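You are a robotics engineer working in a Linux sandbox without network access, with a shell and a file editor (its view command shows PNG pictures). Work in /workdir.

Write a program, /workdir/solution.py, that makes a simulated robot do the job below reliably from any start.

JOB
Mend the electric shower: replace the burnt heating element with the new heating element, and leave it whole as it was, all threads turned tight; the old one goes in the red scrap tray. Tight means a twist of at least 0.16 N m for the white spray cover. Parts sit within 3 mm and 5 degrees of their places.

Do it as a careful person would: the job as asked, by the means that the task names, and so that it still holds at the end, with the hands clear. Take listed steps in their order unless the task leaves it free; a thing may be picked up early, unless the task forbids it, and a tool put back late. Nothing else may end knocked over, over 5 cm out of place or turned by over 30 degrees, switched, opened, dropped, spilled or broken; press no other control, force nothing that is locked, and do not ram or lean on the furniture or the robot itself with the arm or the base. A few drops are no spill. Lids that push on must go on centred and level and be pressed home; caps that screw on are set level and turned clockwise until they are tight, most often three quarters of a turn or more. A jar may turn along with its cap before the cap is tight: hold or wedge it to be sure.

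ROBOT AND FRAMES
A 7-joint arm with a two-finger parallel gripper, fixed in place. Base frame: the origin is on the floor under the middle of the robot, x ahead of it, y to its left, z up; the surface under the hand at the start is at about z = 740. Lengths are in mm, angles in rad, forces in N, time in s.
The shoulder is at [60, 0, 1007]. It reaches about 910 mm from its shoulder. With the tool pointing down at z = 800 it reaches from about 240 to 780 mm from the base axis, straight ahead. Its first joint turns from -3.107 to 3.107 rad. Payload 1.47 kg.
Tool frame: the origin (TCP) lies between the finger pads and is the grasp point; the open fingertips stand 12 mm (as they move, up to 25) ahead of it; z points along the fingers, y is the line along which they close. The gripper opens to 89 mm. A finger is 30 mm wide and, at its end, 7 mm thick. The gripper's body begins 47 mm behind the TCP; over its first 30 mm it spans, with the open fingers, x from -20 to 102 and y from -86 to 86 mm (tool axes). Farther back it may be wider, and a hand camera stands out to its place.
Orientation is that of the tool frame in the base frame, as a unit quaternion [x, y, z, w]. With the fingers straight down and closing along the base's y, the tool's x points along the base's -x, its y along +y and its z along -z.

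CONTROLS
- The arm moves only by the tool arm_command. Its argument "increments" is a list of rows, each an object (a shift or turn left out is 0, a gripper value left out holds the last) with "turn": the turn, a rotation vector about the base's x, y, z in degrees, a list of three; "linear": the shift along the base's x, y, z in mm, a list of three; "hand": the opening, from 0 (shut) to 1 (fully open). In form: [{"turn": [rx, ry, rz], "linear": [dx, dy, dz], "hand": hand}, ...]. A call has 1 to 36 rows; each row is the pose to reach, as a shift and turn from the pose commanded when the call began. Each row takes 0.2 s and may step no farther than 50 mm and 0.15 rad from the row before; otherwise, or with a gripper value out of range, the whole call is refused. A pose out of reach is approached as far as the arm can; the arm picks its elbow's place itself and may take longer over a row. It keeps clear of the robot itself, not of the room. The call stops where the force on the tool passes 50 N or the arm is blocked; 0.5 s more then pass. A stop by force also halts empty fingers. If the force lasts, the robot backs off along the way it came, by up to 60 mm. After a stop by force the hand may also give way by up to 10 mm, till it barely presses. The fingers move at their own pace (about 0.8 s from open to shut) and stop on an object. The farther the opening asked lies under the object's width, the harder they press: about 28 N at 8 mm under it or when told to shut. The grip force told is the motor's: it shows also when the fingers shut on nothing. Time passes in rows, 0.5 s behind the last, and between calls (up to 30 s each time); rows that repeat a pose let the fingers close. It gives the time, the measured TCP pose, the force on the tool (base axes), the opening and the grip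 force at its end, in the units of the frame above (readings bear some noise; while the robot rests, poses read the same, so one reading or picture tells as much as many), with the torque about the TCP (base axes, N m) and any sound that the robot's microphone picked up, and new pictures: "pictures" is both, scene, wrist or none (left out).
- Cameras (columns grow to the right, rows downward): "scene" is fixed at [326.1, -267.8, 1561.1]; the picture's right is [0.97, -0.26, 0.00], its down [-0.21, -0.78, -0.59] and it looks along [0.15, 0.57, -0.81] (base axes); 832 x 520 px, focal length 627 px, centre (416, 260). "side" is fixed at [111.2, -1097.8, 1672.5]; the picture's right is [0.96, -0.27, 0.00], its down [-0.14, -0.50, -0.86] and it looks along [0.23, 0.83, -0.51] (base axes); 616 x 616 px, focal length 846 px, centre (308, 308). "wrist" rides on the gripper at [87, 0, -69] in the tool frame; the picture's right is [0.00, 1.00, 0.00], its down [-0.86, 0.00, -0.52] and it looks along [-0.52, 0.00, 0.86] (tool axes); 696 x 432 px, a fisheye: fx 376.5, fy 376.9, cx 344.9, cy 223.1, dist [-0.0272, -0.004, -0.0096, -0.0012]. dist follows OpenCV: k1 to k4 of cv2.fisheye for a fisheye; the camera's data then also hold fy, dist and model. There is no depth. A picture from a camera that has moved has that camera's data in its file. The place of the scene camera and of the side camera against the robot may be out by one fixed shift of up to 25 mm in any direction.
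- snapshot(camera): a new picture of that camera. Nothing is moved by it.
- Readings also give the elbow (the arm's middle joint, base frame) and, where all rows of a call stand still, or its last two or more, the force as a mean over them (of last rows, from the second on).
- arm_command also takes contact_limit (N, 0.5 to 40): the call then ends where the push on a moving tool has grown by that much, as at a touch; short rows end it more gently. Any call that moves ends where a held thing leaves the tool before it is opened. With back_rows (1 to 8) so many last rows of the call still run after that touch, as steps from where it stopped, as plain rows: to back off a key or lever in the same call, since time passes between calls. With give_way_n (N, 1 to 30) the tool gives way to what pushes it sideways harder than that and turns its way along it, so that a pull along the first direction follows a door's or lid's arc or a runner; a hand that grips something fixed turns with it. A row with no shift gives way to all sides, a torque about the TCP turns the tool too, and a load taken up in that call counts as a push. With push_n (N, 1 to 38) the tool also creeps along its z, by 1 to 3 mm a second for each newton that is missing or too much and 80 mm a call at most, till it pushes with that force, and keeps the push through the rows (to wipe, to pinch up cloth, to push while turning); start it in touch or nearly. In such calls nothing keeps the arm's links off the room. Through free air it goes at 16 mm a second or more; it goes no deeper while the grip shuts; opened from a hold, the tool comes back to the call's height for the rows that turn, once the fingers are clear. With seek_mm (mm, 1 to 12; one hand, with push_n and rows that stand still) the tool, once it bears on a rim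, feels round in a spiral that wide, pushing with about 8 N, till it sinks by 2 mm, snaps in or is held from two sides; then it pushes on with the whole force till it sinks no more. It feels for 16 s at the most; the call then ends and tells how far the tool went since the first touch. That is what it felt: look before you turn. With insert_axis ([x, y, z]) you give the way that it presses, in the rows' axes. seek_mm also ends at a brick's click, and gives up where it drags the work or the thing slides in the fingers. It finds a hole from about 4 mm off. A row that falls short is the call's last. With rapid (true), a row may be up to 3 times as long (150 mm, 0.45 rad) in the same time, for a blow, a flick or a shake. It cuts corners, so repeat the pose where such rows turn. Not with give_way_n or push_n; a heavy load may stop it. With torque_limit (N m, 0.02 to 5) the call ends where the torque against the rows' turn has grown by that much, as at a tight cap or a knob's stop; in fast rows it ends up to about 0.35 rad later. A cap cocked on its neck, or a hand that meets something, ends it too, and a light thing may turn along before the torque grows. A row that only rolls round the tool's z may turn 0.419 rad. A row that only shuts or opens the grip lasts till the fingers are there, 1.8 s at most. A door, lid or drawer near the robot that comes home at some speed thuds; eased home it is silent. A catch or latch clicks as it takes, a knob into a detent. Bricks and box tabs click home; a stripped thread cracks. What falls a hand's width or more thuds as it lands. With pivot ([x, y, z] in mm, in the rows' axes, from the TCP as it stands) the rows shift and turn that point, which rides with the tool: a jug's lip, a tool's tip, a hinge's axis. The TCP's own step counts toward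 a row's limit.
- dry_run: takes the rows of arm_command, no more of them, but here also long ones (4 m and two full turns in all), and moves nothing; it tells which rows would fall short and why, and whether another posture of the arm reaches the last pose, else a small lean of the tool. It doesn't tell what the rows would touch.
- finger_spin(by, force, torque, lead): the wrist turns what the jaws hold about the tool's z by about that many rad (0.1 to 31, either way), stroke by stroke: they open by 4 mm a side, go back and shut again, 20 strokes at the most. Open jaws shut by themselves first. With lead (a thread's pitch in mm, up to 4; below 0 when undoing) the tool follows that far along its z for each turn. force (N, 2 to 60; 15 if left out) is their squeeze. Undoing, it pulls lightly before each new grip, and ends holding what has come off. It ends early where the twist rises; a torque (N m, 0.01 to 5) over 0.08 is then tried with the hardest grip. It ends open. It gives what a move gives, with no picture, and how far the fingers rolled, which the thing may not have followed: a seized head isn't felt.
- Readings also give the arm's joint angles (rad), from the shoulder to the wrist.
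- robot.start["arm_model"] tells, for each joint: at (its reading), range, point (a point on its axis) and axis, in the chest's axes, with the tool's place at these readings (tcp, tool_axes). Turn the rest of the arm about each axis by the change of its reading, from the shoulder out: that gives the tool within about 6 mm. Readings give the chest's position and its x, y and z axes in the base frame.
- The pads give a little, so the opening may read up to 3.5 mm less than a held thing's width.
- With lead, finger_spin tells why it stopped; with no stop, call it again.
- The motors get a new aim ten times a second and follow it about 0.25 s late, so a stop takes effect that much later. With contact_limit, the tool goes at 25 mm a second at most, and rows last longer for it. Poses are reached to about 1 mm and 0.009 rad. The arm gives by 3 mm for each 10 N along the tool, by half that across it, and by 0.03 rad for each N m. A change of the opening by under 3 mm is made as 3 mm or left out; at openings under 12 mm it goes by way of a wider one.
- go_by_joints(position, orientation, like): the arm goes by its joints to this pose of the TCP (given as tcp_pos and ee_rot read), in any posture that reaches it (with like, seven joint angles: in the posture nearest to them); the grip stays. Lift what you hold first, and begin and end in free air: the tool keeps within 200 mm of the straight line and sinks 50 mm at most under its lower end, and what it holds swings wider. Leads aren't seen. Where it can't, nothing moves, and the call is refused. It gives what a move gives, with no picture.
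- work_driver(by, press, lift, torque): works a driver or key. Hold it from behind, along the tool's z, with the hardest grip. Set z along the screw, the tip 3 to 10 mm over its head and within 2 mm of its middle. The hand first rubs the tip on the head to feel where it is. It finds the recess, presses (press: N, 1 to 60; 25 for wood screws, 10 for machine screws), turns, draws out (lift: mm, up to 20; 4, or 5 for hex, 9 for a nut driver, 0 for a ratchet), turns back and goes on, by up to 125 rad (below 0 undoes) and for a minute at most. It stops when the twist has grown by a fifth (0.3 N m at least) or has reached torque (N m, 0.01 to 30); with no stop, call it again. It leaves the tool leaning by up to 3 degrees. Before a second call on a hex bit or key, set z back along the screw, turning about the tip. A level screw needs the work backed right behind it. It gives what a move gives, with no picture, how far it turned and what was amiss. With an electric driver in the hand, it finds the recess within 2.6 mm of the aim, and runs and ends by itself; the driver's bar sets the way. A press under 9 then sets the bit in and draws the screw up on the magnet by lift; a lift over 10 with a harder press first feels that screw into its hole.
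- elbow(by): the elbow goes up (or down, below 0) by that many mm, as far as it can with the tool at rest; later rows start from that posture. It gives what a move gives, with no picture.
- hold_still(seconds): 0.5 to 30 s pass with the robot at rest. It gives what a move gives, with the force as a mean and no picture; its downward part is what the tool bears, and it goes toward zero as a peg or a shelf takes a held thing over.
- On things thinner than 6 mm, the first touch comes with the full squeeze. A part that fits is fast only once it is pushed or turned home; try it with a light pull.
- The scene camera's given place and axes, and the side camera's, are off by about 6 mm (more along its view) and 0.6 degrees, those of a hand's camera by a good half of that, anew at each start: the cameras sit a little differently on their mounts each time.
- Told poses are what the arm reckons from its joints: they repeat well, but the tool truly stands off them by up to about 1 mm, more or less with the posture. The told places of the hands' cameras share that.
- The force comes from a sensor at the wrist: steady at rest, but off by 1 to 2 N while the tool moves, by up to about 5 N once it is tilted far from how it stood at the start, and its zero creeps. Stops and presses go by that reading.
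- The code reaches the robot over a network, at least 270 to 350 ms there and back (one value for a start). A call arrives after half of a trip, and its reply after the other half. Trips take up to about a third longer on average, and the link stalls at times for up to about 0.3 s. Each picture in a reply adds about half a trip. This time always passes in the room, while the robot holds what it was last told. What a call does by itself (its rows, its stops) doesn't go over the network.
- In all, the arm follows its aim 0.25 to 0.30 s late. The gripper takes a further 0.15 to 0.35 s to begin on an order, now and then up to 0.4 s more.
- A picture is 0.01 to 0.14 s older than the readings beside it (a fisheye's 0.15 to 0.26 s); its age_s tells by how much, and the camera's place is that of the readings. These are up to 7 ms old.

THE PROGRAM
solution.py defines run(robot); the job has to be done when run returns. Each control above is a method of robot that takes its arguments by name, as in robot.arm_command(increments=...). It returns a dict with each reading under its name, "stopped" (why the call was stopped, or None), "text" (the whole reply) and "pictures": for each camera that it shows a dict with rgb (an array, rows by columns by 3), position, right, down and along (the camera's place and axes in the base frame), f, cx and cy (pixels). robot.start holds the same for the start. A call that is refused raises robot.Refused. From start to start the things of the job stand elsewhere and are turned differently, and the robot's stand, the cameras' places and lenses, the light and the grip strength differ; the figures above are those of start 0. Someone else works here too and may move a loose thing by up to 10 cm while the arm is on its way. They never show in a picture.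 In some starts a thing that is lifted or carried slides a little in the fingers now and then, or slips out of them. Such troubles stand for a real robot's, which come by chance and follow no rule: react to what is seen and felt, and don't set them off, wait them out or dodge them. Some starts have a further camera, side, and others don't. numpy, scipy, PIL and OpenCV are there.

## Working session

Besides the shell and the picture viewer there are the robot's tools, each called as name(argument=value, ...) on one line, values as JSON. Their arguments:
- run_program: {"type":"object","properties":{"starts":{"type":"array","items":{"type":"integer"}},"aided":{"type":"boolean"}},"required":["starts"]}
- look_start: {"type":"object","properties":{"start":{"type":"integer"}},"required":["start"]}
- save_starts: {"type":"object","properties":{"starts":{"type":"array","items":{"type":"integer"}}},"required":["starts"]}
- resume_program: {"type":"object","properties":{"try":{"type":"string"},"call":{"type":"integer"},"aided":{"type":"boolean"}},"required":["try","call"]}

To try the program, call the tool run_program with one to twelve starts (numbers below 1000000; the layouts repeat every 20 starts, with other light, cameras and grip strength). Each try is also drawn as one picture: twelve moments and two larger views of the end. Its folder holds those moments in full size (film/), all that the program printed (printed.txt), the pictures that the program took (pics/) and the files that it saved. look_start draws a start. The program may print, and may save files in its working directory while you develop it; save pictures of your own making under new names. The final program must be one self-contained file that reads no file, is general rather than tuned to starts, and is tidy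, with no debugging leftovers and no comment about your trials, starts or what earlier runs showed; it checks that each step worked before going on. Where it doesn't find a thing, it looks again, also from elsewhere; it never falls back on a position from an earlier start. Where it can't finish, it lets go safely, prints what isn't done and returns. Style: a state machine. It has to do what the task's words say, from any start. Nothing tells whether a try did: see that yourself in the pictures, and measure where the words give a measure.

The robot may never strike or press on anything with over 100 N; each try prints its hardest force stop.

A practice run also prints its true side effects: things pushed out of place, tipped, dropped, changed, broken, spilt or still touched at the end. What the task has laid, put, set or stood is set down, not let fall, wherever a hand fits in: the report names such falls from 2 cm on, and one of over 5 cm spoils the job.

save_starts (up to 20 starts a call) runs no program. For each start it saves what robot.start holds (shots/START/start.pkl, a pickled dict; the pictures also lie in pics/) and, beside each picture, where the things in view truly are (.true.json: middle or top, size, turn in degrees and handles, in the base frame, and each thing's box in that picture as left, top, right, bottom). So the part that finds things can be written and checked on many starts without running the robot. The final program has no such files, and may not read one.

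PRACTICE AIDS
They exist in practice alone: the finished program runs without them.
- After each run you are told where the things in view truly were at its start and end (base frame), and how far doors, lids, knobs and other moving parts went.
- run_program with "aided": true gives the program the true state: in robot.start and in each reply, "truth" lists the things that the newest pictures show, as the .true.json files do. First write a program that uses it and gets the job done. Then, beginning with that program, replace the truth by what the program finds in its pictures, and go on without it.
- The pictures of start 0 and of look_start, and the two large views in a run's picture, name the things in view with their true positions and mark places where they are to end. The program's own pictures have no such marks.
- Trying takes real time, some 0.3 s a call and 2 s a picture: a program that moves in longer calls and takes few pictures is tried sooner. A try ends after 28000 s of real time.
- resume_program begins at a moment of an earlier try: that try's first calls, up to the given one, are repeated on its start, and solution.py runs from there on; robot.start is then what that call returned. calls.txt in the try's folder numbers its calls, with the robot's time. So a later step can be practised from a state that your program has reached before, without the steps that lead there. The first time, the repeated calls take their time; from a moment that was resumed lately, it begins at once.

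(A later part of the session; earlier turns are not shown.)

```bash
cd /workdir/dev; cat src/10_base.py src/20_arm.py src/30_camera.py
```

```text
"""Mends the electric shower: cover off, cup off, burnt element into the scrap tray,
new element in, cup on, cover screwed tight.  Everything is found with the wrist camera.

Lengths are in mm and forces in N; headings and tilts are in degrees.
"""
import contextlib
import itertools
from functools import cached_property, lru_cache

import cv2
import numpy as np
from scipy import ndimage
from scipy.optimize import least_squares
from scipy.spatial import ConvexHull
from scipy.spatial.transform import Rotation

X, Y, UP = np.eye(3)


class Trouble(Exception):
    """A step did not work out."""


class Impasse(Trouble):
    """A trouble that another attempt is unlikely to overcome."""


# ---------------------------------------------------------------- geometry

def rotation(vector):
    """Rotation matrix of a rotation vector in rad."""
    return cv2.Rodrigues(np.asarray(vector, float))[0]


def rotation_vector(matrix):
    return Rotation.from_matrix(matrix).as_rotvec()


def turn(axis, degrees):
    return rotation(np.asarray(axis) * np.radians(degrees))


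def aligning(vector, target):
    """The least rotation that turns one unit vector into another."""
    axis = np.cross(vector, target)
    sine = np.linalg.norm(axis) + 1e-12
    return rotation(axis / sine * np.arctan2(sine, vector @ target))


def direction(heading):
    return turn(UP, heading) @ X


def heading_of(vector):
    return float(np.degrees(np.arctan2(vector[1], vector[0])))


def wrap(degrees):
    return (degrees + 180.0) % 360.0 - 180.0


def level_distance(a, b):
    return float(np.hypot(a[0] - b[0], a[1] - b[1]))


def tilt_of(axis):
    """Angle between a unit vector and the vertical."""
    return float(np.degrees(np.arccos(np.clip(axis[2], -1, 1))))


class Pose:
    """A place p and axes R.  `pose @ other` chains two poses, `pose @ points` carries points."""

    def __init__(self, p, R=np.eye(3)):
        self.p, self.R = np.array(p, float), np.array(R, float)

    def __matmul__(self, other):
        if isinstance(other, Pose):
            return Pose(self.p + self.R @ other.p, self.R @ other.R)
        return np.asarray(other, float) @ self.R.T + self.p

    def inverse(self):
        return Pose(-self.R.T @ self.p, self.R.T)

    def shifted(self, shift):
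        return Pose(self.p + shift, self.R)

    def at_height(self, z):
        return Pose([self.p[0], self.p[1], z], self.R)

    def nudged(self, step):
        """Shifted by step[:3] and turned about its origin by the rotation vector step[3:]."""
        return Pose(self.p + step[:3], rotation(step[3:6]) @ self.R)

    def step_to(self, other):
        return np.r_[other.p - self.p, rotation_vector(other.R @ self.R.T)]


def hand_axes(heading, pitch=0.0, lean=0.0):
    """Tool axes with the camera on the side `heading` and the fingers down, then pitched
    towards that side and leant across it."""
    return turn(UP, heading) @ turn(X, lean) @ turn(Y, -pitch) @ np.diag([1.0, -1.0, -1.0])


def hand_with(point_in_hand, place, axes):
    """The tool pose with these axes that brings a point of the tool frame to a place."""
    return Pose(np.asarray(place) - axes @ np.asarray(point_in_hand), axes)


def straight_way(start, goal, pace=40.0):
    """Poses from a start (left out) to a goal, at most `pace` mm and 8 degrees apart."""
    step = start.step_to(goal)
    count = int(max(np.linalg.norm(step[:3]) / pace, np.linalg.norm(step[3:]) / 0.14)) + 1
    return [start.nudged(step * index / count) for index in range(1, count + 1)]


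def box_corners(low, high):
    return np.array(list(itertools.product(*zip(low, high))), float)


def circle(radius, z, count=36):
    angle = np.arange(count) * 2 * np.pi / count
    return np.c_[radius * np.cos(angle), radius * np.sin(angle), np.full(count, float(z))]


# ---------------------------------------------------------------- the arm

OPEN = 89.0
FINGER_HALF_WIDTH = 15.0


def fingertip(opening):
    """How far the fingertips stand ahead of the TCP at an opening."""
    return float(np.interp(opening, [0, 22, 40, 60, 75, OPEN], [24.0, 24.5, 23.7, 20.7, 16.8, 11.6]))


def fingertip_corners(opening):
    return np.array([[side * FINGER_HALF_WIDTH, 0, fingertip(opening)] for side in (-1, 1)])


def finger_boxes(opening):
    """Boxes (low corner, high corner) in the tool frame that hold the fingers and their links."""
    tip, inner = fingertip(opening), opening / 2
    steps = [(0, 7, 0, 17), (0, 11, 17, 40), (0, 17, 40, 50), (0, 30, 50, 60)]
    return [(np.array([-FINGER_HALF_WIDTH, min(ys), tip - back]), np.array([FINGER_HALF_WIDTH, max(ys), tip - front]))
            for near, far, front, back in steps
            for ys in ((inner + near, inner + far), (-inner - near, -inner - far))]


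class Kinematics:
    """Forward and inverse kinematics from the arm model that the robot tells."""

    def __init__(self, start):
        model = start["arm_model"]
        chest = Pose(start["chest position"], np.array(start["chest axes"]).T)
        self.zero = np.array(model["at"])
        self.points = chest @ model["point"]
        self.axes = np.array(model["axis"]) @ chest.R.T
        self.axes /= np.linalg.norm(self.axes, axis=1, keepdims=True)
        self.tool = chest @ Pose(model["tcp"], np.array(model["tool_axes"]).T)
        self.shoulder = self.points[1]
        self.low, self.high = np.array(model["range"]).T + [[0.15], [-0.15]]
        self.low[[3, 5]] = 0.7, -0.7        # the elbow stays bent, the hand off the forearm
        self.high[[3, 5]] = 3.03, 2.4

    def bearing(self, place):
        """Heading from the shoulder to a place."""
        return heading_of(np.asarray(place) - self.shoulder)

    def wrist_distance(self, pose):
        return float(np.linalg.norm(pose @ [0, 0, -247] - self.shoulder))

    def forward(self, q):
        """The tool's pose, and a point and the axis of each joint."""
        R, shift, points, axes = np.eye(3), np.zeros(3), [], []
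        for point, axis, angle in zip(self.points, self.axes, q - self.zero):
            points.append(R @ point + shift)
            axes.append(R @ axis)
            R = R @ rotation(axis * angle)
            shift = points[-1] - R @ point
        return Pose(shift, R) @ self.tool, np.array(points), np.array(axes)

    def solve(self, goal, seed):
        """Joint angles near the seed, with its swing of the elbow, that reach a pose; or None."""
        q, free = np.array(seed, float), [0, 1, 3, 4, 5, 6]
        for _ in range(40):
            tool, points, axes = self.forward(q)
            error = tool.step_to(goal) / [300, 300, 300, 1, 1, 1]
            if np.linalg.norm(error) < 1e-3:
                return q
            jacobian = np.c_[np.cross(axes, tool.p - points) / 300, axes].T[:, free]
            step = jacobian.T @ np.linalg.solve(jacobian @ jacobian.T + 1e-3 * np.eye(6), error)
            q[free] += step * min(1.0, 0.4 / np.abs(step).max())
        return None

    def excess(self, q):
        """How far a posture lies outside of the joints' easy ranges."""
        return np.inf if q is None else max(np.max(self.low - q), np.max(q - self.high), 0.0)

    def follow(self, q, *goals):
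        """Joint angles at the end of the straight ways from a posture through some poses; or None."""
        allowed = self.excess(q) + 0.03
        for goal in goals:
            for pose in straight_way(self.forward(q)[0], goal, pace=80.0):
                q = self.solve(pose, q)
                if self.excess(q) > allowed:
                    return None
        return q

    def joint_way(self, first, last):
        """The tool's poses as the joints go evenly from one posture to another."""
        return [self.forward(q)[0] for q in np.linspace(first, last, int(np.abs(last - first).max() / 0.1) + 2)]

    def posture(self, goal, *then):
        """An elbow-up posture for a pose, from which the further poses lie straight on; or None."""
        if self.wrist_distance(goal) > 722:
            return None
        bearing = self.bearing(goal.p)
        roll = np.radians(wrap(bearing - heading_of(np.cross(goal.R[:, 1], -UP))))
        for twist in (0.0, -1.2, 1.2):
            q = self.solve(goal, [np.radians(bearing), 0.4, 0, 1.7, twist, 1.0, roll - twist])
            if q is None:
                continue
            q[[4, 6]] = np.radians(wrap(np.degrees(q[[4, 6]])))
            if self.excess(q) == 0 and self.follow(q, *then) is not None:
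                return q
        return None


class Arm:
    """The robot's controls in terms of absolute poses."""

    def __init__(self, robot):
        self.robot = robot
        self.kinematics = Kinematics(robot.start)
        self.holding, self.gripped = False, 0.0
        self.read(robot.start)
        self.aim = self.pose

    def read(self, reply):
        self.reply = reply
        self.pose = Pose(reply["tcp_pos"], Rotation.from_quat(reply["ee_rot"]).as_matrix())
        self.joints = np.array(reply["joint angles"], float)
        self.opening = float(reply["opening"])
        self.force = np.array(reply.get("mean force", reply["force"]), float)
        self.twist = float(reply["wrist_torque"][2])

    def check_hold(self):
        if self.holding and (self.opening < self.gripped - 8 or "left the tool" in self.reply["text"]):
            self.holding = False
            raise Trouble("the part has slipped from the fingers")

    def trace(self, poses, opening=None, **limits):
        """Goes through poses, one a row.  With a contact or torque limit, tells whether that ended it."""
        for first in range(0, len(poses), 20):
            part = poses[first:first + 20]
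            rows = [{"linear": step[:3].tolist(), "turn": np.degrees(step[3:]).tolist()}
                    for step in map(self.aim.step_to, part)]
            if opening is not None:
                rows[0]["hand"] = opening / OPEN
            self.read(self.robot.arm_command(increments=rows, **limits))
            stopped, short = self.reply["stopped"] or "", "out of reach" in self.reply["text"]
            strayed = not limits and np.linalg.norm(self.pose.p - part[-1].p) > 2 and np.linalg.norm(self.force) < 3
            self.aim = self.pose if stopped or short or strayed else part[-1]
            self.check_hold()
            if limits and "asked" in stopped:
                return True
            if stopped or short:
                raise Trouble("a move fell short: " + (stopped or "out of reach"))
        return False

    def move(self, goal, pace=40.0, rest=0, **options):
        return self.trace(straight_way(self.aim, goal, pace) + [goal] * rest, **options)

    def shift(self, shift, **options):
        return self.move(self.aim.shifted(shift), **options)

    def strive(self, goal):
        """Goes straight towards a pose in free air, as far as the arm can."""
        holding = self.holding
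        try:
            self.move(goal)
        except Trouble:
            if holding != self.holding:
                raise

    def swing(self, goal, posture):
        """Goes by the joints to a pose in free air, and into a posture."""
        self.read(self.robot.go_by_joints(position=goal.p.tolist(), like=posture.tolist(),
                                          orientation=Rotation.from_matrix(goal.R).as_quat().tolist()))
        self.aim = self.pose
        self.check_hold()

    def lower(self, goal, limit=8.0):
        """Goes straight to a pose near things, where nothing should be met."""
        start = self.aim
        if self.move(goal, pace=5.0, contact_limit=limit):
            self.move(start)
            raise Trouble("something is in the way")

    def settle(self, goal, within=0.4):
        """Goes to a pose in free air and works off the error that the readings show."""
        self.move(goal, rest=1)
        for _ in range(4):
            error = goal.p - self.pose.p
            if np.linalg.norm(error) <= within:
                break
            self.shift(0.7 * error, rest=1)

    def grip(self, opening):
        self.holding = False
        self.move(self.aim, opening=opening, rest=2)

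    def bear(self, force, seconds=1.0, **options):
        """Pushes along the tool with a force."""
        self.read(self.robot.arm_command(increments=[{}] * round(seconds / 0.2), push_n=force, **options))
        self.aim = self.pose
        self.check_hold()

# ---------------------------------------------------------------- the wrist camera

class Camera:
    """The wrist camera: its place on the tool and the tint of the table in its pictures."""

    def __init__(self, arm):
        self.arm = arm
        picture = arm.robot.start["pictures"]["wrist"]
        axes = np.array([picture["right"], picture["down"], picture["along"]]).T
        self.mount = arm.pose.inverse() @ Pose(picture["position"], Rotation.from_matrix(axes).as_matrix())
        self.tint = table_tint(picture["rgb"])

    def look(self, load=()):
        """A view; the points of a load in the hand count as hiding what is behind them."""
        picture = self.arm.robot.snapshot(camera="wrist")["pictures"]["wrist"]
        return View(picture, self.arm.pose, self.arm.opening, self, load)

    def aimed(self, target, distance, heading, pitch):
        """The tool pose in which the camera looks at a target from a distance."""
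        return hand_with(self.mount @ [0, 0, distance], target, hand_axes(heading, pitch))


class View:
    """One fisheye picture with the pose of the tool that took it."""

    def __init__(self, picture, hand, opening, camera, load=()):
        self.rgb, self.hand, self.camera = picture["rgb"], hand, camera
        self.hiding = [box_corners(low - 0.7, high + 0.7) for low, high in finger_boxes(opening)] + [load]
        self.colour = log_colour(self.rgb)
        self.focal = np.array([picture["f"], picture["fy"]])
        self.centre = np.array([picture["cx"], picture["cy"]])
        self.bend = np.r_[np.asarray(picture["dist"])[::-1], 1.0]

    @property
    def eye(self):
        return self.hand @ self.camera.mount

    def project(self, points):
        local = self.eye.inverse() @ points
        radius = np.linalg.norm(local[..., :2], axis=-1) + 1e-9
        angle = np.minimum(np.arctan2(radius, local[..., 2]), 1.3)
        return local[..., :2] * (angle * np.polyval(self.bend, angle ** 2) / radius)[..., None] * self.focal + self.centre

    def ray(self, pixels):
        flat = (np.asarray(pixels, float) - self.centre) / self.focal
        bent = np.linalg.norm(flat, axis=-1) + 1e-9
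        angle = bent
        for _ in range(12):
            angle = bent / np.polyval(self.bend, angle ** 2)
        return np.concatenate([flat * (np.sin(angle) / bent)[..., None], np.cos(angle)[..., None]], -1) @ self.eye.R.T

    def hit(self, pixels, frame):
        """Where the rays of pixels meet the xy plane of a frame from above, in that frame."""
        rays, origin = self.ray(pixels) @ frame.R, frame.inverse() @ self.eye.p
        return origin - rays * (origin[2] / np.minimum(rays[..., 2], -1e-3))[..., None]

    def shows(self, materials, grid):
        """For a grid of points: how much each looks like each material, and whether it is in plain view."""
        pixels = self.project(grid).astype(np.float32)
        colour = np.moveaxis(cv2.remap(self.colour, pixels, None, cv2.INTER_LINEAR) - self.camera.tint, 2, 0)
        clear = cv2.remap(self.clear, pixels, None, cv2.INTER_NEAREST)[..., None]
        return np.dstack([material(*colour) for material in materials]) * clear, clear

    def brightness(self, points):
        return ndimage.map_coordinates(self.colour[..., 2], self.project(points).T[::-1], order=1) - self.camera.tint[2]

    @cached_property
    def clear(self):
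        """1 on the pixels that neither the fingers, their load nor the rim of the lens hide."""
        rows, columns = np.indices(self.rgb.shape[:2])
        mask = (np.hypot(columns - self.centre[0], rows - self.centre[1]) < 0.95 * self.focal[0]).astype(np.uint8)
        for points in filter(len, self.hiding):
            outline = self.project(self.hand @ points)
            cv2.fillConvexPoly(mask, cv2.convexHull(outline.round().astype(np.int32)), 0)
        return mask


def ramp(value, zero, one):
    return np.clip((value - zero) / (one - zero), 0, 1).astype(np.float32)


def log_colour(rgb):
    level = np.log(cv2.GaussianBlur(rgb.astype(np.float32), (0, 0), 0.8) + 4)
    return np.dstack([level[..., 0] - level[..., 1], level[..., 2] - level[..., 1], level.mean(2)])


def table_tint(rgb):
    """The commonest colour of a picture taken over the table."""
    colours = log_colour(rgb)[::3, ::3].reshape(-1, 3)
    colours = colours[(colours[:, 2] > 3.3) & (colours[:, 0] < -0.05)]
    tint = np.median(colours, axis=0)
    for reach in (0.15, 0.08):
        tint = np.median(colours[np.linalg.norm(colours[:, :2] - tint[:2], axis=1) < reach], axis=0)
    return tint


# Materials: how much a colour looks like each, from 0 to 1.  Redness, blueness and
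# brightness are logarithms, and 0 on the table.

def table(red, blue, light):
    return ramp(red, 0.17, 0.11) * ramp(abs(blue), 0.24, 0.16) * ramp(light, -1.5, -1.2)


def grey(red, blue, light):
    return ramp(red, 0.08, 0.18) * ramp(red, 0.42, 0.34) * ramp(blue, -0.2, -0.05) * ramp(light, -1.5, -1.2)


def white(red, blue, light):
    return grey(red, blue, light) * ramp(light, 0.3, 0.5)


def ceramic(red, blue, light):
    return grey(red, blue, light) * ramp(red - blue, 0.01, 0.07) * ramp(light, -0.35, 0.05)


def sooty(red, blue, light):
    return (ramp(red, 0.1, 0.2) * ramp(red, 0.68, 0.52) * ramp(blue, -0.08, 0.0)
            * ramp(red - blue, 0.02, 0.08) * ramp(light, 0.5, 0.3))


def brass(red, blue, light):
    return ramp(blue, -0.28, -0.5) * ramp(red, 0.15, 0.3)


def wood(red, blue, light):
    return ramp(red, 0.2, 0.38) * ramp(red, 0.85, 0.7) * ramp(blue, 0.04, -0.06)


def red_plastic(red, blue, light):
    return ramp(red, 0.45, 0.75) * ramp(blue, -0.15, -0.05)


def blue_plastic(red, blue, light):
    return ramp(blue - red, 0.12, 0.36)
```

```bash
cd /workdir/dev; cat src/40_vision.py
```

```text
# ---------------------------------------------------------------- finding things by their outlines

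def cylinder(radius, bottom, top, y=0.0):
    return np.vstack([circle(radius, bottom), circle(radius, top)]) + y * Y


class Shape:
    """A thing as convex parts, each with the material that it shows (None: any other).

    `rests` are the ways in which it can lie flat, the usual one first: the direction that is then up, and
    the height of its origin.  `headings` are the turns at which it then looks different, and `tilts`
    those at which its z may point when it has fallen.
    """

    def __init__(self, name, parts, rests=((UP, 0.0),), headings=(0,), tilts=(0,)):
        self.name, self.parts, self.rests, self.headings, self.tilts = name, parts, rests, headings, tilts
        self.lying = Pose(rests[0][1] * UP, aligning(rests[0][0], UP))
        self.kinds = list(dict.fromkeys(kind for kind, _ in parts if kind))
        self.weights = np.float32([1.0, 2.5][:len(self.kinds)])     # a second material is a small, telling detail
        self.points = np.vstack([points for _, points in parts])
        self.radius = float(np.linalg.norm(self.points, axis=1).max())

    @cached_property
    def mark(self):
        """The point between its materials."""
        groups = [np.vstack([points for kind, points in self.parts if kind is each]) for each in self.kinds]
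        return np.mean([(points.min(0) + points.max(0)) / 2 for points in groups], axis=0)

    def paint(self, project, pose, size, eye):
        """The share of each material in each pixel of a square picture, as seen from the eye."""
        canvas = np.zeros((3 * size, 3 * size, 3), np.uint8)
        parts = [(kind, pose @ points) for kind, points in self.parts]
        for kind, points in sorted(parts, key=lambda part: -np.linalg.norm(part[1].mean(0) - eye)):
            outline = cv2.convexHull(((3 * project(points) + 1) * 16).round().astype(np.int32))
            cv2.fillConvexPoly(canvas, outline, [255 * (kind == other) for other in self.kinds], shift=4)
        shares = cv2.resize(canvas, (size, size), interpolation=cv2.INTER_AREA)
        return shares[..., :len(self.kinds)].astype(np.float32) / 255


# An element's z runs from its pins to its head, its y along the row of pins.
ELEMENT_HALF, ELEMENT_RADIUS, PIN_ROW = 27.0, 9.0, (-8.0, 0.0, 8.0)
HEAD, COLLAR = box_corners([-7, -10, 15], [7, 10, 27]), box_corners([-7, -13, -19], [7, 13, -14])
PINS = [(brass, cylinder(1.5, -ELEMENT_HALF, -19, y)) for y in PIN_ROW]
NEW_ELEMENT, BURNT_ELEMENT = ELEMENTS = [
    Shape(name, [(kind, HEAD), (kind, cylinder(8.3, -14, 15)), (kind, COLLAR)] + PINS,
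          [(X, ELEMENT_RADIUS), (-X, ELEMENT_RADIUS), (Y, 12.0), (-Y, 12.0)], range(0, 360, 15), (65, 90, 115))
    for name, kind in (("new heating element", ceramic), ("burnt heating element", sooty))]
PLUG = Shape("pins", [(kind, points + 23 * UP) for kind, points in PINS + [(None, COLLAR)]])
# The cup's z points to its closed end.
CUP_RADIUS, CUP_HALF = 23.6, 31.0
CUP = Shape("blue cup", [(blue_plastic, cylinder(CUP_RADIUS, -CUP_HALF, CUP_HALF))],
            [(UP, CUP_HALF), (X, 24.5), (-X, 24.5), (-UP, CUP_HALF)], tilts=(0, 30, 60, 90))
# The cover's origin lies in the plane of its outer ring of spray holes.
COVER_RADIUS, COVER_SKIRT, KNOB_RADIUS, KNOB_TOP = 56.5, 77.0, 20.0, 18.0
SKIRT, KNOB = cylinder(COVER_RADIUS, -COVER_SKIRT, -3), cylinder(KNOB_RADIUS, 2, KNOB_TOP)
COVER = Shape("spray cover", [(None, SKIRT), (white, cylinder(52, -1, 0)), (None, KNOB)],
              [(UP, COVER_SKIRT), (X, COVER_RADIUS), (-X, COVER_RADIUS), (-UP, KNOB_TOP), (turn(Y, 152) @ UP, 25.0)],
              tilts=(0, 15, 30))
FALLEN_COVER = Shape("spray cover", [(grey, SKIRT), (grey, KNOB)], COVER.rests[1:], range(0, 360, 30), (60, 90, 120, 152, 180))
TRAY_FLOOR = -10.0
TRAY_WALLS = [box_corners([60, -44, -14], [64, 44, 14]), box_corners([-64, 40, -14], [64, 44, 14])]
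TRAY = Shape("scrap tray", [(red_plastic, box_corners([-64, -44, -14], [64, 44, TRAY_FLOOR]))]
             + [(red_plastic, wall * [side, side, 1]) for wall in TRAY_WALLS for side in (-1, 1)], [(UP, 14.0)], range(0, 180, 10))
BOARD = Shape("element board", [(wood, box_corners([-65, -25, -9], [65, 25, 9]))], [(UP, 9.0)], range(0, 180, 10))
# The shower's origin lies on its axis at the height of the table; its pipe points along its x.
PLATE_TOP, SOCKET_TOP, COVER_SEAT = 70.0, 79.0, 139.0
SEATS = {BURNT_ELEMENT: 98.0, NEW_ELEMENT: 98.0, CUP: 101.0, COVER: COVER_SEAT}
BASE = [(wood, box_corners([-65, -85, 0], [105, 85, 17])), (wood, box_corners([-18, -75, 16], [18, 75, 43]))]
SHOWER = Shape("shower", BASE + [(None, cylinder(COVER_RADIUS, 35, COVER_SEAT))], headings=range(0, 360, 6))
SHOWER_BODY = Shape("shower body", BASE + [(None, cylinder(COVER_RADIUS, 16, PLATE_TOP)),
                                           (None, cylinder(22, PLATE_TOP, SOCKET_TOP)),
                                           (None, box_corners([0, -15, 16], [115, 15, 62]))])

ROBOT = Shape("robot's column", [(None, cylinder(75, 0, 320))])

SLIDE = np.eye(6)[:2]


def swivel(axis, lever, offset=0 * UP):
    """The turn about an axis that moves a point at that lever by 1 mm, for a thing that is offset from the axis."""
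    return np.r_[np.cross(axis, offset), axis][None] / lever


class Patch:
    """A straightened cut-out of a view round the place where a shape is expected."""

    def __init__(self, view, shape, centre, margin=14.0):
        self.shape, self.eye = shape, view.eye.p
        self.distance = np.linalg.norm(centre - self.eye)
        along = (centre - self.eye) / self.distance
        right = np.cross(view.eye.R[:, 1], along)
        right /= np.linalg.norm(right)
        self.axes = np.c_[right, np.cross(along, right), along]
        self.scale = max(self.distance / view.focal[0], shape.radius / 70)
        self.size = int(2 * (shape.radius + margin) / self.scale)
        offsets = (np.moveaxis(np.indices((self.size, self.size))[::-1], 0, 2) - (self.size - 1) / 2) * self.scale
        grid = centre + offsets @ self.axes[:, :2].T
        self.seen, self.clear = view.shows(shape.kinds, grid)

    def project(self, points):
        local = (points - self.eye) @ self.axes
        return local[:, :2] * self.distance / np.maximum(local[:, 2:], 10) / self.scale + (self.size - 1) / 2

    def painted(self, pose):
        return self.shape.paint(self.project, pose, self.size, self.eye)

    def mismatch(self, pose, blur):
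        return cv2.GaussianBlur((self.painted(pose) - self.seen) * self.clear * self.shape.weights, (0, 0), blur).ravel()

    def overlap(self, pose):
        """For each material: the areas of the intersection and the union of the painted shape with what is seen near it."""
        painted = self.painted(pose)
        near = ndimage.maximum_filter(painted.max(2), 2 * int(4 / self.scale) + 1)[..., None] * self.clear
        return (np.minimum(painted, self.seen) * near).sum((0, 1)), (np.maximum(painted, self.seen) * near).sum((0, 1))


def fit_shape(views, shape, guess, freedoms, stiffness=0.02, blurs=(5, 2.5, 1.2)):
    """Moves a shape from a guess along its freedoms till it covers what the views show.

    Gives the pose and how well each material agrees, from 0 to 1.  The stiffness holds each freedom at the guess.
    """
    amounts, prior = np.zeros(len(freedoms)), np.diag(np.broadcast_to(stiffness, len(freedoms)))
    pose, patches = guess, []
    for blur in blurs:
        patches = [Patch(view, shape, pose.p) for view in views]
        probe = 0.5 * blur * min(patch.scale for patch in patches)

        def mismatch(at):
            return np.concatenate([patch.mismatch(guess.nudged(at @ freedoms), blur) for patch in patches])

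        for _ in range(5):
            slopes = np.array([mismatch(amounts + step) - mismatch(amounts - step)
                               for step in probe * np.eye(len(freedoms))]) / (2 * probe)
            step = np.linalg.solve(slopes @ slopes.T + prior, -slopes @ mismatch(amounts) - prior @ amounts)
            amounts += np.clip(step, -6 * probe, 6 * probe)
            if np.abs(step).max() < 0.1 * probe:
                break
        pose = guess.nudged(amounts @ freedoms)
    shared, union = np.sum([patch.overlap(pose) for patch in patches], axis=0)
    return pose, shared / np.maximum(union, 30.0)


def search(view, shape, surface, cell=2.0):
    """Places where a shape may lie on a surface (a grid of points), as (score, pose)."""
    top = max((shape.lying @ points)[:, 2].max() for kind, points in shape.parts if kind)
    seen = cv2.split(view.shows(shape.kinds, surface + 0.9 * top * UP)[0])
    size = 2 * int(shape.radius / cell) + 13
    best, headings = np.zeros((2, *surface.shape[:2]), np.float32)
    for heading in shape.headings:
        painted = shape.paint(lambda points: points[:, 1::-1] / cell + size // 2,
                              Pose(0 * UP, turn(UP, heading)) @ shape.lying, size, 1e4 * UP)
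        score = 0.0
        for inside, image in zip(np.moveaxis(painted, 2, 0), seen):
            around = ndimage.maximum_filter(inside, 11) - ndimage.maximum_filter(inside, 3)
            weight = np.sqrt(inside.sum()) / np.sqrt(painted.sum((0, 1))).sum()
            score = score + weight * cv2.filter2D(image, -1, inside / inside.sum() - around / around.sum())
        headings[score > best], best = heading, np.maximum(best, score)
    peaks = np.argwhere((best > 0.3) & (best == ndimage.maximum_filter(best, size // 2)))
    return [(float(best[i, j]), Pose(surface[i, j], turn(UP, headings[i, j])) @ shape.lying) for i, j in peaks]


# ---------------------------------------------------------------- the cover's spray holes

RINGS = ((30.0, 2.0, 16), (38.0, 1.0, 22), (46.0, 0.0, 28))        # radius, height, holes
SPRAY_HOLES = np.vstack([circle(*ring) for ring in RINGS])


def dark_dots(view):
    """Middles of the small dark dots on a light ground, in pixels."""
    level = cv2.GaussianBlur(view.rgb.astype(np.float32).mean(2), (0, 0), 1.0)
    ground = cv2.morphologyEx(level, cv2.MORPH_CLOSE, cv2.getStructuringElement(cv2.MORPH_ELLIPSE, (13, 13)))
    depth = (ground - level) / np.maximum(ground, 60) * view.clear
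    labels, _ = ndimage.label(depth > 0.12)
    dots = []
    for label, window in enumerate(ndimage.find_objects(labels), 1):
        weight = np.where(labels[window] == label, depth[window] - 0.1, 0)
        if max(weight.shape) <= 15 and (weight > 0).sum() >= 4 and weight.max() > 0.08:
            row, column = ndimage.center_of_mass(weight)
            dots.append([window[1].start + column, window[0].start + row])
    return np.array(dots).reshape(-1, 2)


def pair_holes(view, dots, pose, within):
    """The dots that lie within so many mm of a spray hole, and those holes."""
    gaps = np.linalg.norm(dots[:, None] - view.project(pose @ SPRAY_HOLES), axis=2)
    close = gaps.min(1) * np.linalg.norm(pose.p - view.eye.p) / view.focal[0] < within
    return dots[close], SPRAY_HOLES[gaps.argmin(1)[close]]


def fit_cover(view, guess, level=True):
    """The cover's pose from its spray holes near a guess, with the dots and holes that were paired; or None."""
    dots = dark_dots(view)
    dots = dots[np.linalg.norm(view.hit(dots, guess), axis=1) < 70]
    if len(dots) < 16:
        return None
    # First the axis, where most dots fall on the three rings; then the turn about it.
    shifts = np.array(list(itertools.product(np.arange(-14, 15.0), np.arange(-14, 15.0), [0])))
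    radii = np.array([ring[0] for ring in RINGS])
    votes = []
    for rise in np.arange(-15, 16, 3.0):
        flat = view.hit(dots, guess @ Pose((rise + 1) * UP))
        off = np.abs(np.linalg.norm(flat - shifts[:, None], axis=2)[..., None] - radii).min(2)
        count = np.exp(-off ** 2).sum(1)
        votes.append((count.max(), *(shifts[count.argmax()] + rise * UP)))
    pose = guess @ Pose(max(votes)[1:])
    pose = max((pose @ Pose(0 * UP, turn(UP, angle)) for angle in np.arange(0, 180, 1.0)),
               key=lambda turned: len(pair_holes(view, dots, turned, 1.6)[0]))
    freedoms = np.eye(6)[[0, 1, 2, 5]] if level else np.eye(6)
    for within in (3.0, 2.0, 1.0):
        pixels, holes = pair_holes(view, dots, pose, within)
        if len(pixels) < max(16, 0.55 * len(dots)):
            return None
        fit = least_squares(lambda x: (view.project(pose.nudged(x @ freedoms) @ holes) - pixels).ravel(),
                            np.zeros(len(freedoms)), loss="soft_l1", f_scale=0.5, x_scale="jac")
        pose = pose.nudged(fit.x @ freedoms)
    return pose, pixels, holes


def calibrate(camera, views, guess, height):
    """Corrects the camera's place on the tool from several views of the cover at a known height.

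    Gives the cover's pose."""
    told, sightings = camera.mount, []
    for view in views:
        found = fit_cover(view, guess)
        if found and len(found[1]) >= 30:
            pose, pixels, holes = found
            if sightings and pose.R[:, 0] @ sightings[0][1].R[:, 0] < 0:    # the holes repeat after half a turn
                holes = holes * [-1, -1, 1]
            sightings.append((view, pose, pixels, holes))
    if len(sightings) < 6:
        raise Trouble("the spray holes were not seen from enough sides")
    start = sightings[0][1].at_height(height)

    def cover(x):
        return start.nudged(np.r_[x[:2], 0, 0, 0, x[2]])

    def errors(x):
        camera.mount = told.nudged(x[3:])
        misses = [(view.project(cover(x) @ holes) - pixels).ravel() for view, _, pixels, holes in sightings]
        return np.concatenate(misses + [x[3:6] / 10, x[6:] / 0.02])

    fit = least_squares(errors, np.zeros(9), loss="soft_l1", f_scale=0.5, x_scale="jac")
    if np.median(np.abs(errors(fit.x))) > 1.5:
        camera.mount = told
        raise Trouble("the views of the cover disagree")
    return cover(fit.x)


# ---------------------------------------------------------------- the poses of the parts

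def measure(views, shape, guess):
    """The pose of a thing that rests as in a guess and near it, or None if the views don't show it there."""
    tilt = tilt_of(guess.R[:, 2])
    if shape is COVER and tilt < 45:
        found = fit_cover(views[-1], guess, level=tilt < 1)
        return found and found[0]
    freedoms = np.vstack([SLIDE, swivel(UP, shape.radius)])
    pose, agreement = fit_shape(views, FALLEN_COVER if shape is COVER else shape, guess, freedoms)
    return pose if agreement[0] > least_agreement(shape) else None


def least_agreement(shape):
    return 0.48 if shape in ELEMENTS else 0.7


def lumps(views, shape, floor):
    """The places, in the room over a spot of the table, at which the views show all materials of a shape."""
    cell = shape.radius / 7
    cells = tuple(int(span / cell) for span in (240, 240, 110))
    grid = floor + [-120, -120, min(rise for _, rise in shape.rests)] + np.moveaxis(np.indices(cells), 0, 3) * cell
    evidence, watchers = np.zeros((2, *cells))
    for view in views:
        seen, clear = (image.reshape(*cells, -1) for image in view.shows(shape.kinds, grid.reshape(cells[0], -1, 3)))
        seen, clear = (ndimage.gaussian_filter(image.astype(np.float32), (3, 3, 3, 0), mode="nearest") for image in (seen, clear))
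        evidence += np.log(seen / (clear + 1e-3) + 1e-3).mean(3) * clear[..., 0]
        watchers += clear[..., 0]
    density = np.exp(evidence / (watchers + 1e-3)) * (watchers > 1.5)
    peaks = np.argwhere((density > 0.02) & (density == ndimage.maximum_filter(density, 9)))
    return [grid[tuple(peak)] for peak in sorted(peaks, key=lambda peak: -density[tuple(peak)])]


def fit_freely(views, shape, lump):
    """Fits a shape at a lump from its likeliest attitudes.  Gives the best pose and its agreement."""
    rolls = (0, 90) if shape in ELEMENTS else (0,)
    attitudes = [turn(UP, heading) @ turn(Y, -tilt) for tilt in shape.tilts for heading in range(0, 360 if tilt % 180 else 1, 15)]
    patches, fits = [Patch(view, shape, lump, margin=30.0) for view in views], []

    def mismatch(pose, blur=4.0):
        return sum(np.square(patch.mismatch(pose, blur)).sum() for patch in patches)

    for roll in rolls:
        guesses = sorted((hand_with(shape.mark, lump, axes @ turn(UP, roll)) for axes in attitudes), key=mismatch)
        while guesses and len(fits) < (6 if roll == rolls[-1] else 3):
            axes = guesses[0].R.T
            swivels = [swivel(axis, shape.radius) for axis in axes[:1 + len(rolls)]]
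            fits.append(fit_shape(views, shape, guesses[0], np.vstack([np.eye(6)[:3]] + swivels)))
            guesses = [guess for guess in guesses if guess.R[:, 2] @ axes[2] < 0.88]
    return min(fits, key=lambda fit: (tilt_of(fit[0].R[:, 2]) < min(shape.tilts) - 25, mismatch(fit[0], 1.5)))


def recognise(views, shape, lump):
    """The pose of a part that lies in any way at a lump, or None."""
    pose, agreement = fit_freely(views, shape, lump)
    if np.linalg.norm(pose @ shape.mark - lump) > 20:
        pose, agreement = fit_freely(views, shape, pose @ shape.mark)
    if shape is COVER:
        return recognise_cover(views, pose)
    fits_well = agreement[0] > least_agreement(shape) and agreement[-1] > 0.12
    return pose if fits_well and (shape not in ELEMENTS or shape is which_element(views, pose)) else None


def recognise_cover(views, guess):
    """The pose of the cover that its spray holes show near a guess, or None."""
    return next((found[0] for found in (fit_cover(view, guess, level=False) for view in views) if found), None)


def which_element(views, pose):
    """The new element's coil is bright, the burnt one's dark."""
    coil = pose @ np.outer(np.arange(-10, 11), UP)
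    return NEW_ELEMENT if np.median([view.brightness(coil).mean() for view in views]) > -0.33 else BURNT_ELEMENT


def unevenness(view, face):
    """How much the brightness varies over an end of the cup: little on the closed one."""
    return float(np.std(view.brightness(face @ np.vstack([circle(radius, 0) for radius in (4, 8, 12, 16, 20)]))))


def measure_held(view, shape, in_hand):
    """The pose in the tool frame of the held cover or cup, or None if the view doesn't show it."""
    hand, guess = view.hand, view.hand @ in_hand
    if shape is COVER:
        found = fit_cover(view, guess, level=False)
        return found and hand.inverse() @ found[0]
    freedoms = np.vstack([np.c_[hand.R.T[[0, 2]], np.zeros((2, 3))], swivel(hand.R[:, 1], 30)])
    pose, agreement = fit_shape([view], shape, guess, freedoms, stiffness=0.05)
    if pose.R[:, 2] @ guess.R[:, 2] > np.cos(np.radians(6)):        # the outline cannot tell so slight a tilt
        pose, agreement = fit_shape([view], shape, guess, freedoms[:2], stiffness=0.05)
    return hand.inverse() @ pose if agreement[0] > 0.8 else None


# ---------------------------------------------------------------- pins and socket

PIN_LEAD = np.array([1.0, 0.0])     # seen at a slant, the round tips look that much nearer to the camera than they are


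def find_pins(view, tips):
    """The pose of the tips of the held element's pins, level with an expected pose; or None."""
    expected = tips @ Pose(4 * UP)
    patch = Patch(view, PLUG, expected.p)
    guesses = [expected @ Pose([x, y, 0]) for x in range(-24, 25, 3) for y in (-2, 0, 2)]
    guess = min(guesses, key=lambda pose: np.square(patch.mismatch(pose, 2.0)).sum())
    pose, agreement = fit_shape([view], PLUG, guess, SLIDE, stiffness=0.002, blurs=(2.5, 1.5))
    return pose @ Pose(-4 * UP) if agreement[0] > 0.4 else None


def find_socket(view, socket):
    """The pose of the socket's top from its three holes, near an expected pose; or None."""
    dots = view.hit(dark_dots(view), socket)
    dots = dots[(np.abs(dots[:, 0]) < 9) & (np.abs(dots[:, 1]) < 13)]
    rows = [np.array(row) for row in itertools.combinations(dots[dots[:, 1].argsort()], 3)]
    misses = [np.abs(row - row.mean(0) - np.outer(PIN_ROW, Y)).max() for row in rows]
    if not rows or min(misses) > 1.2:
        return None
    return socket @ Pose(rows[int(np.argmin(misses))].mean(0))
```

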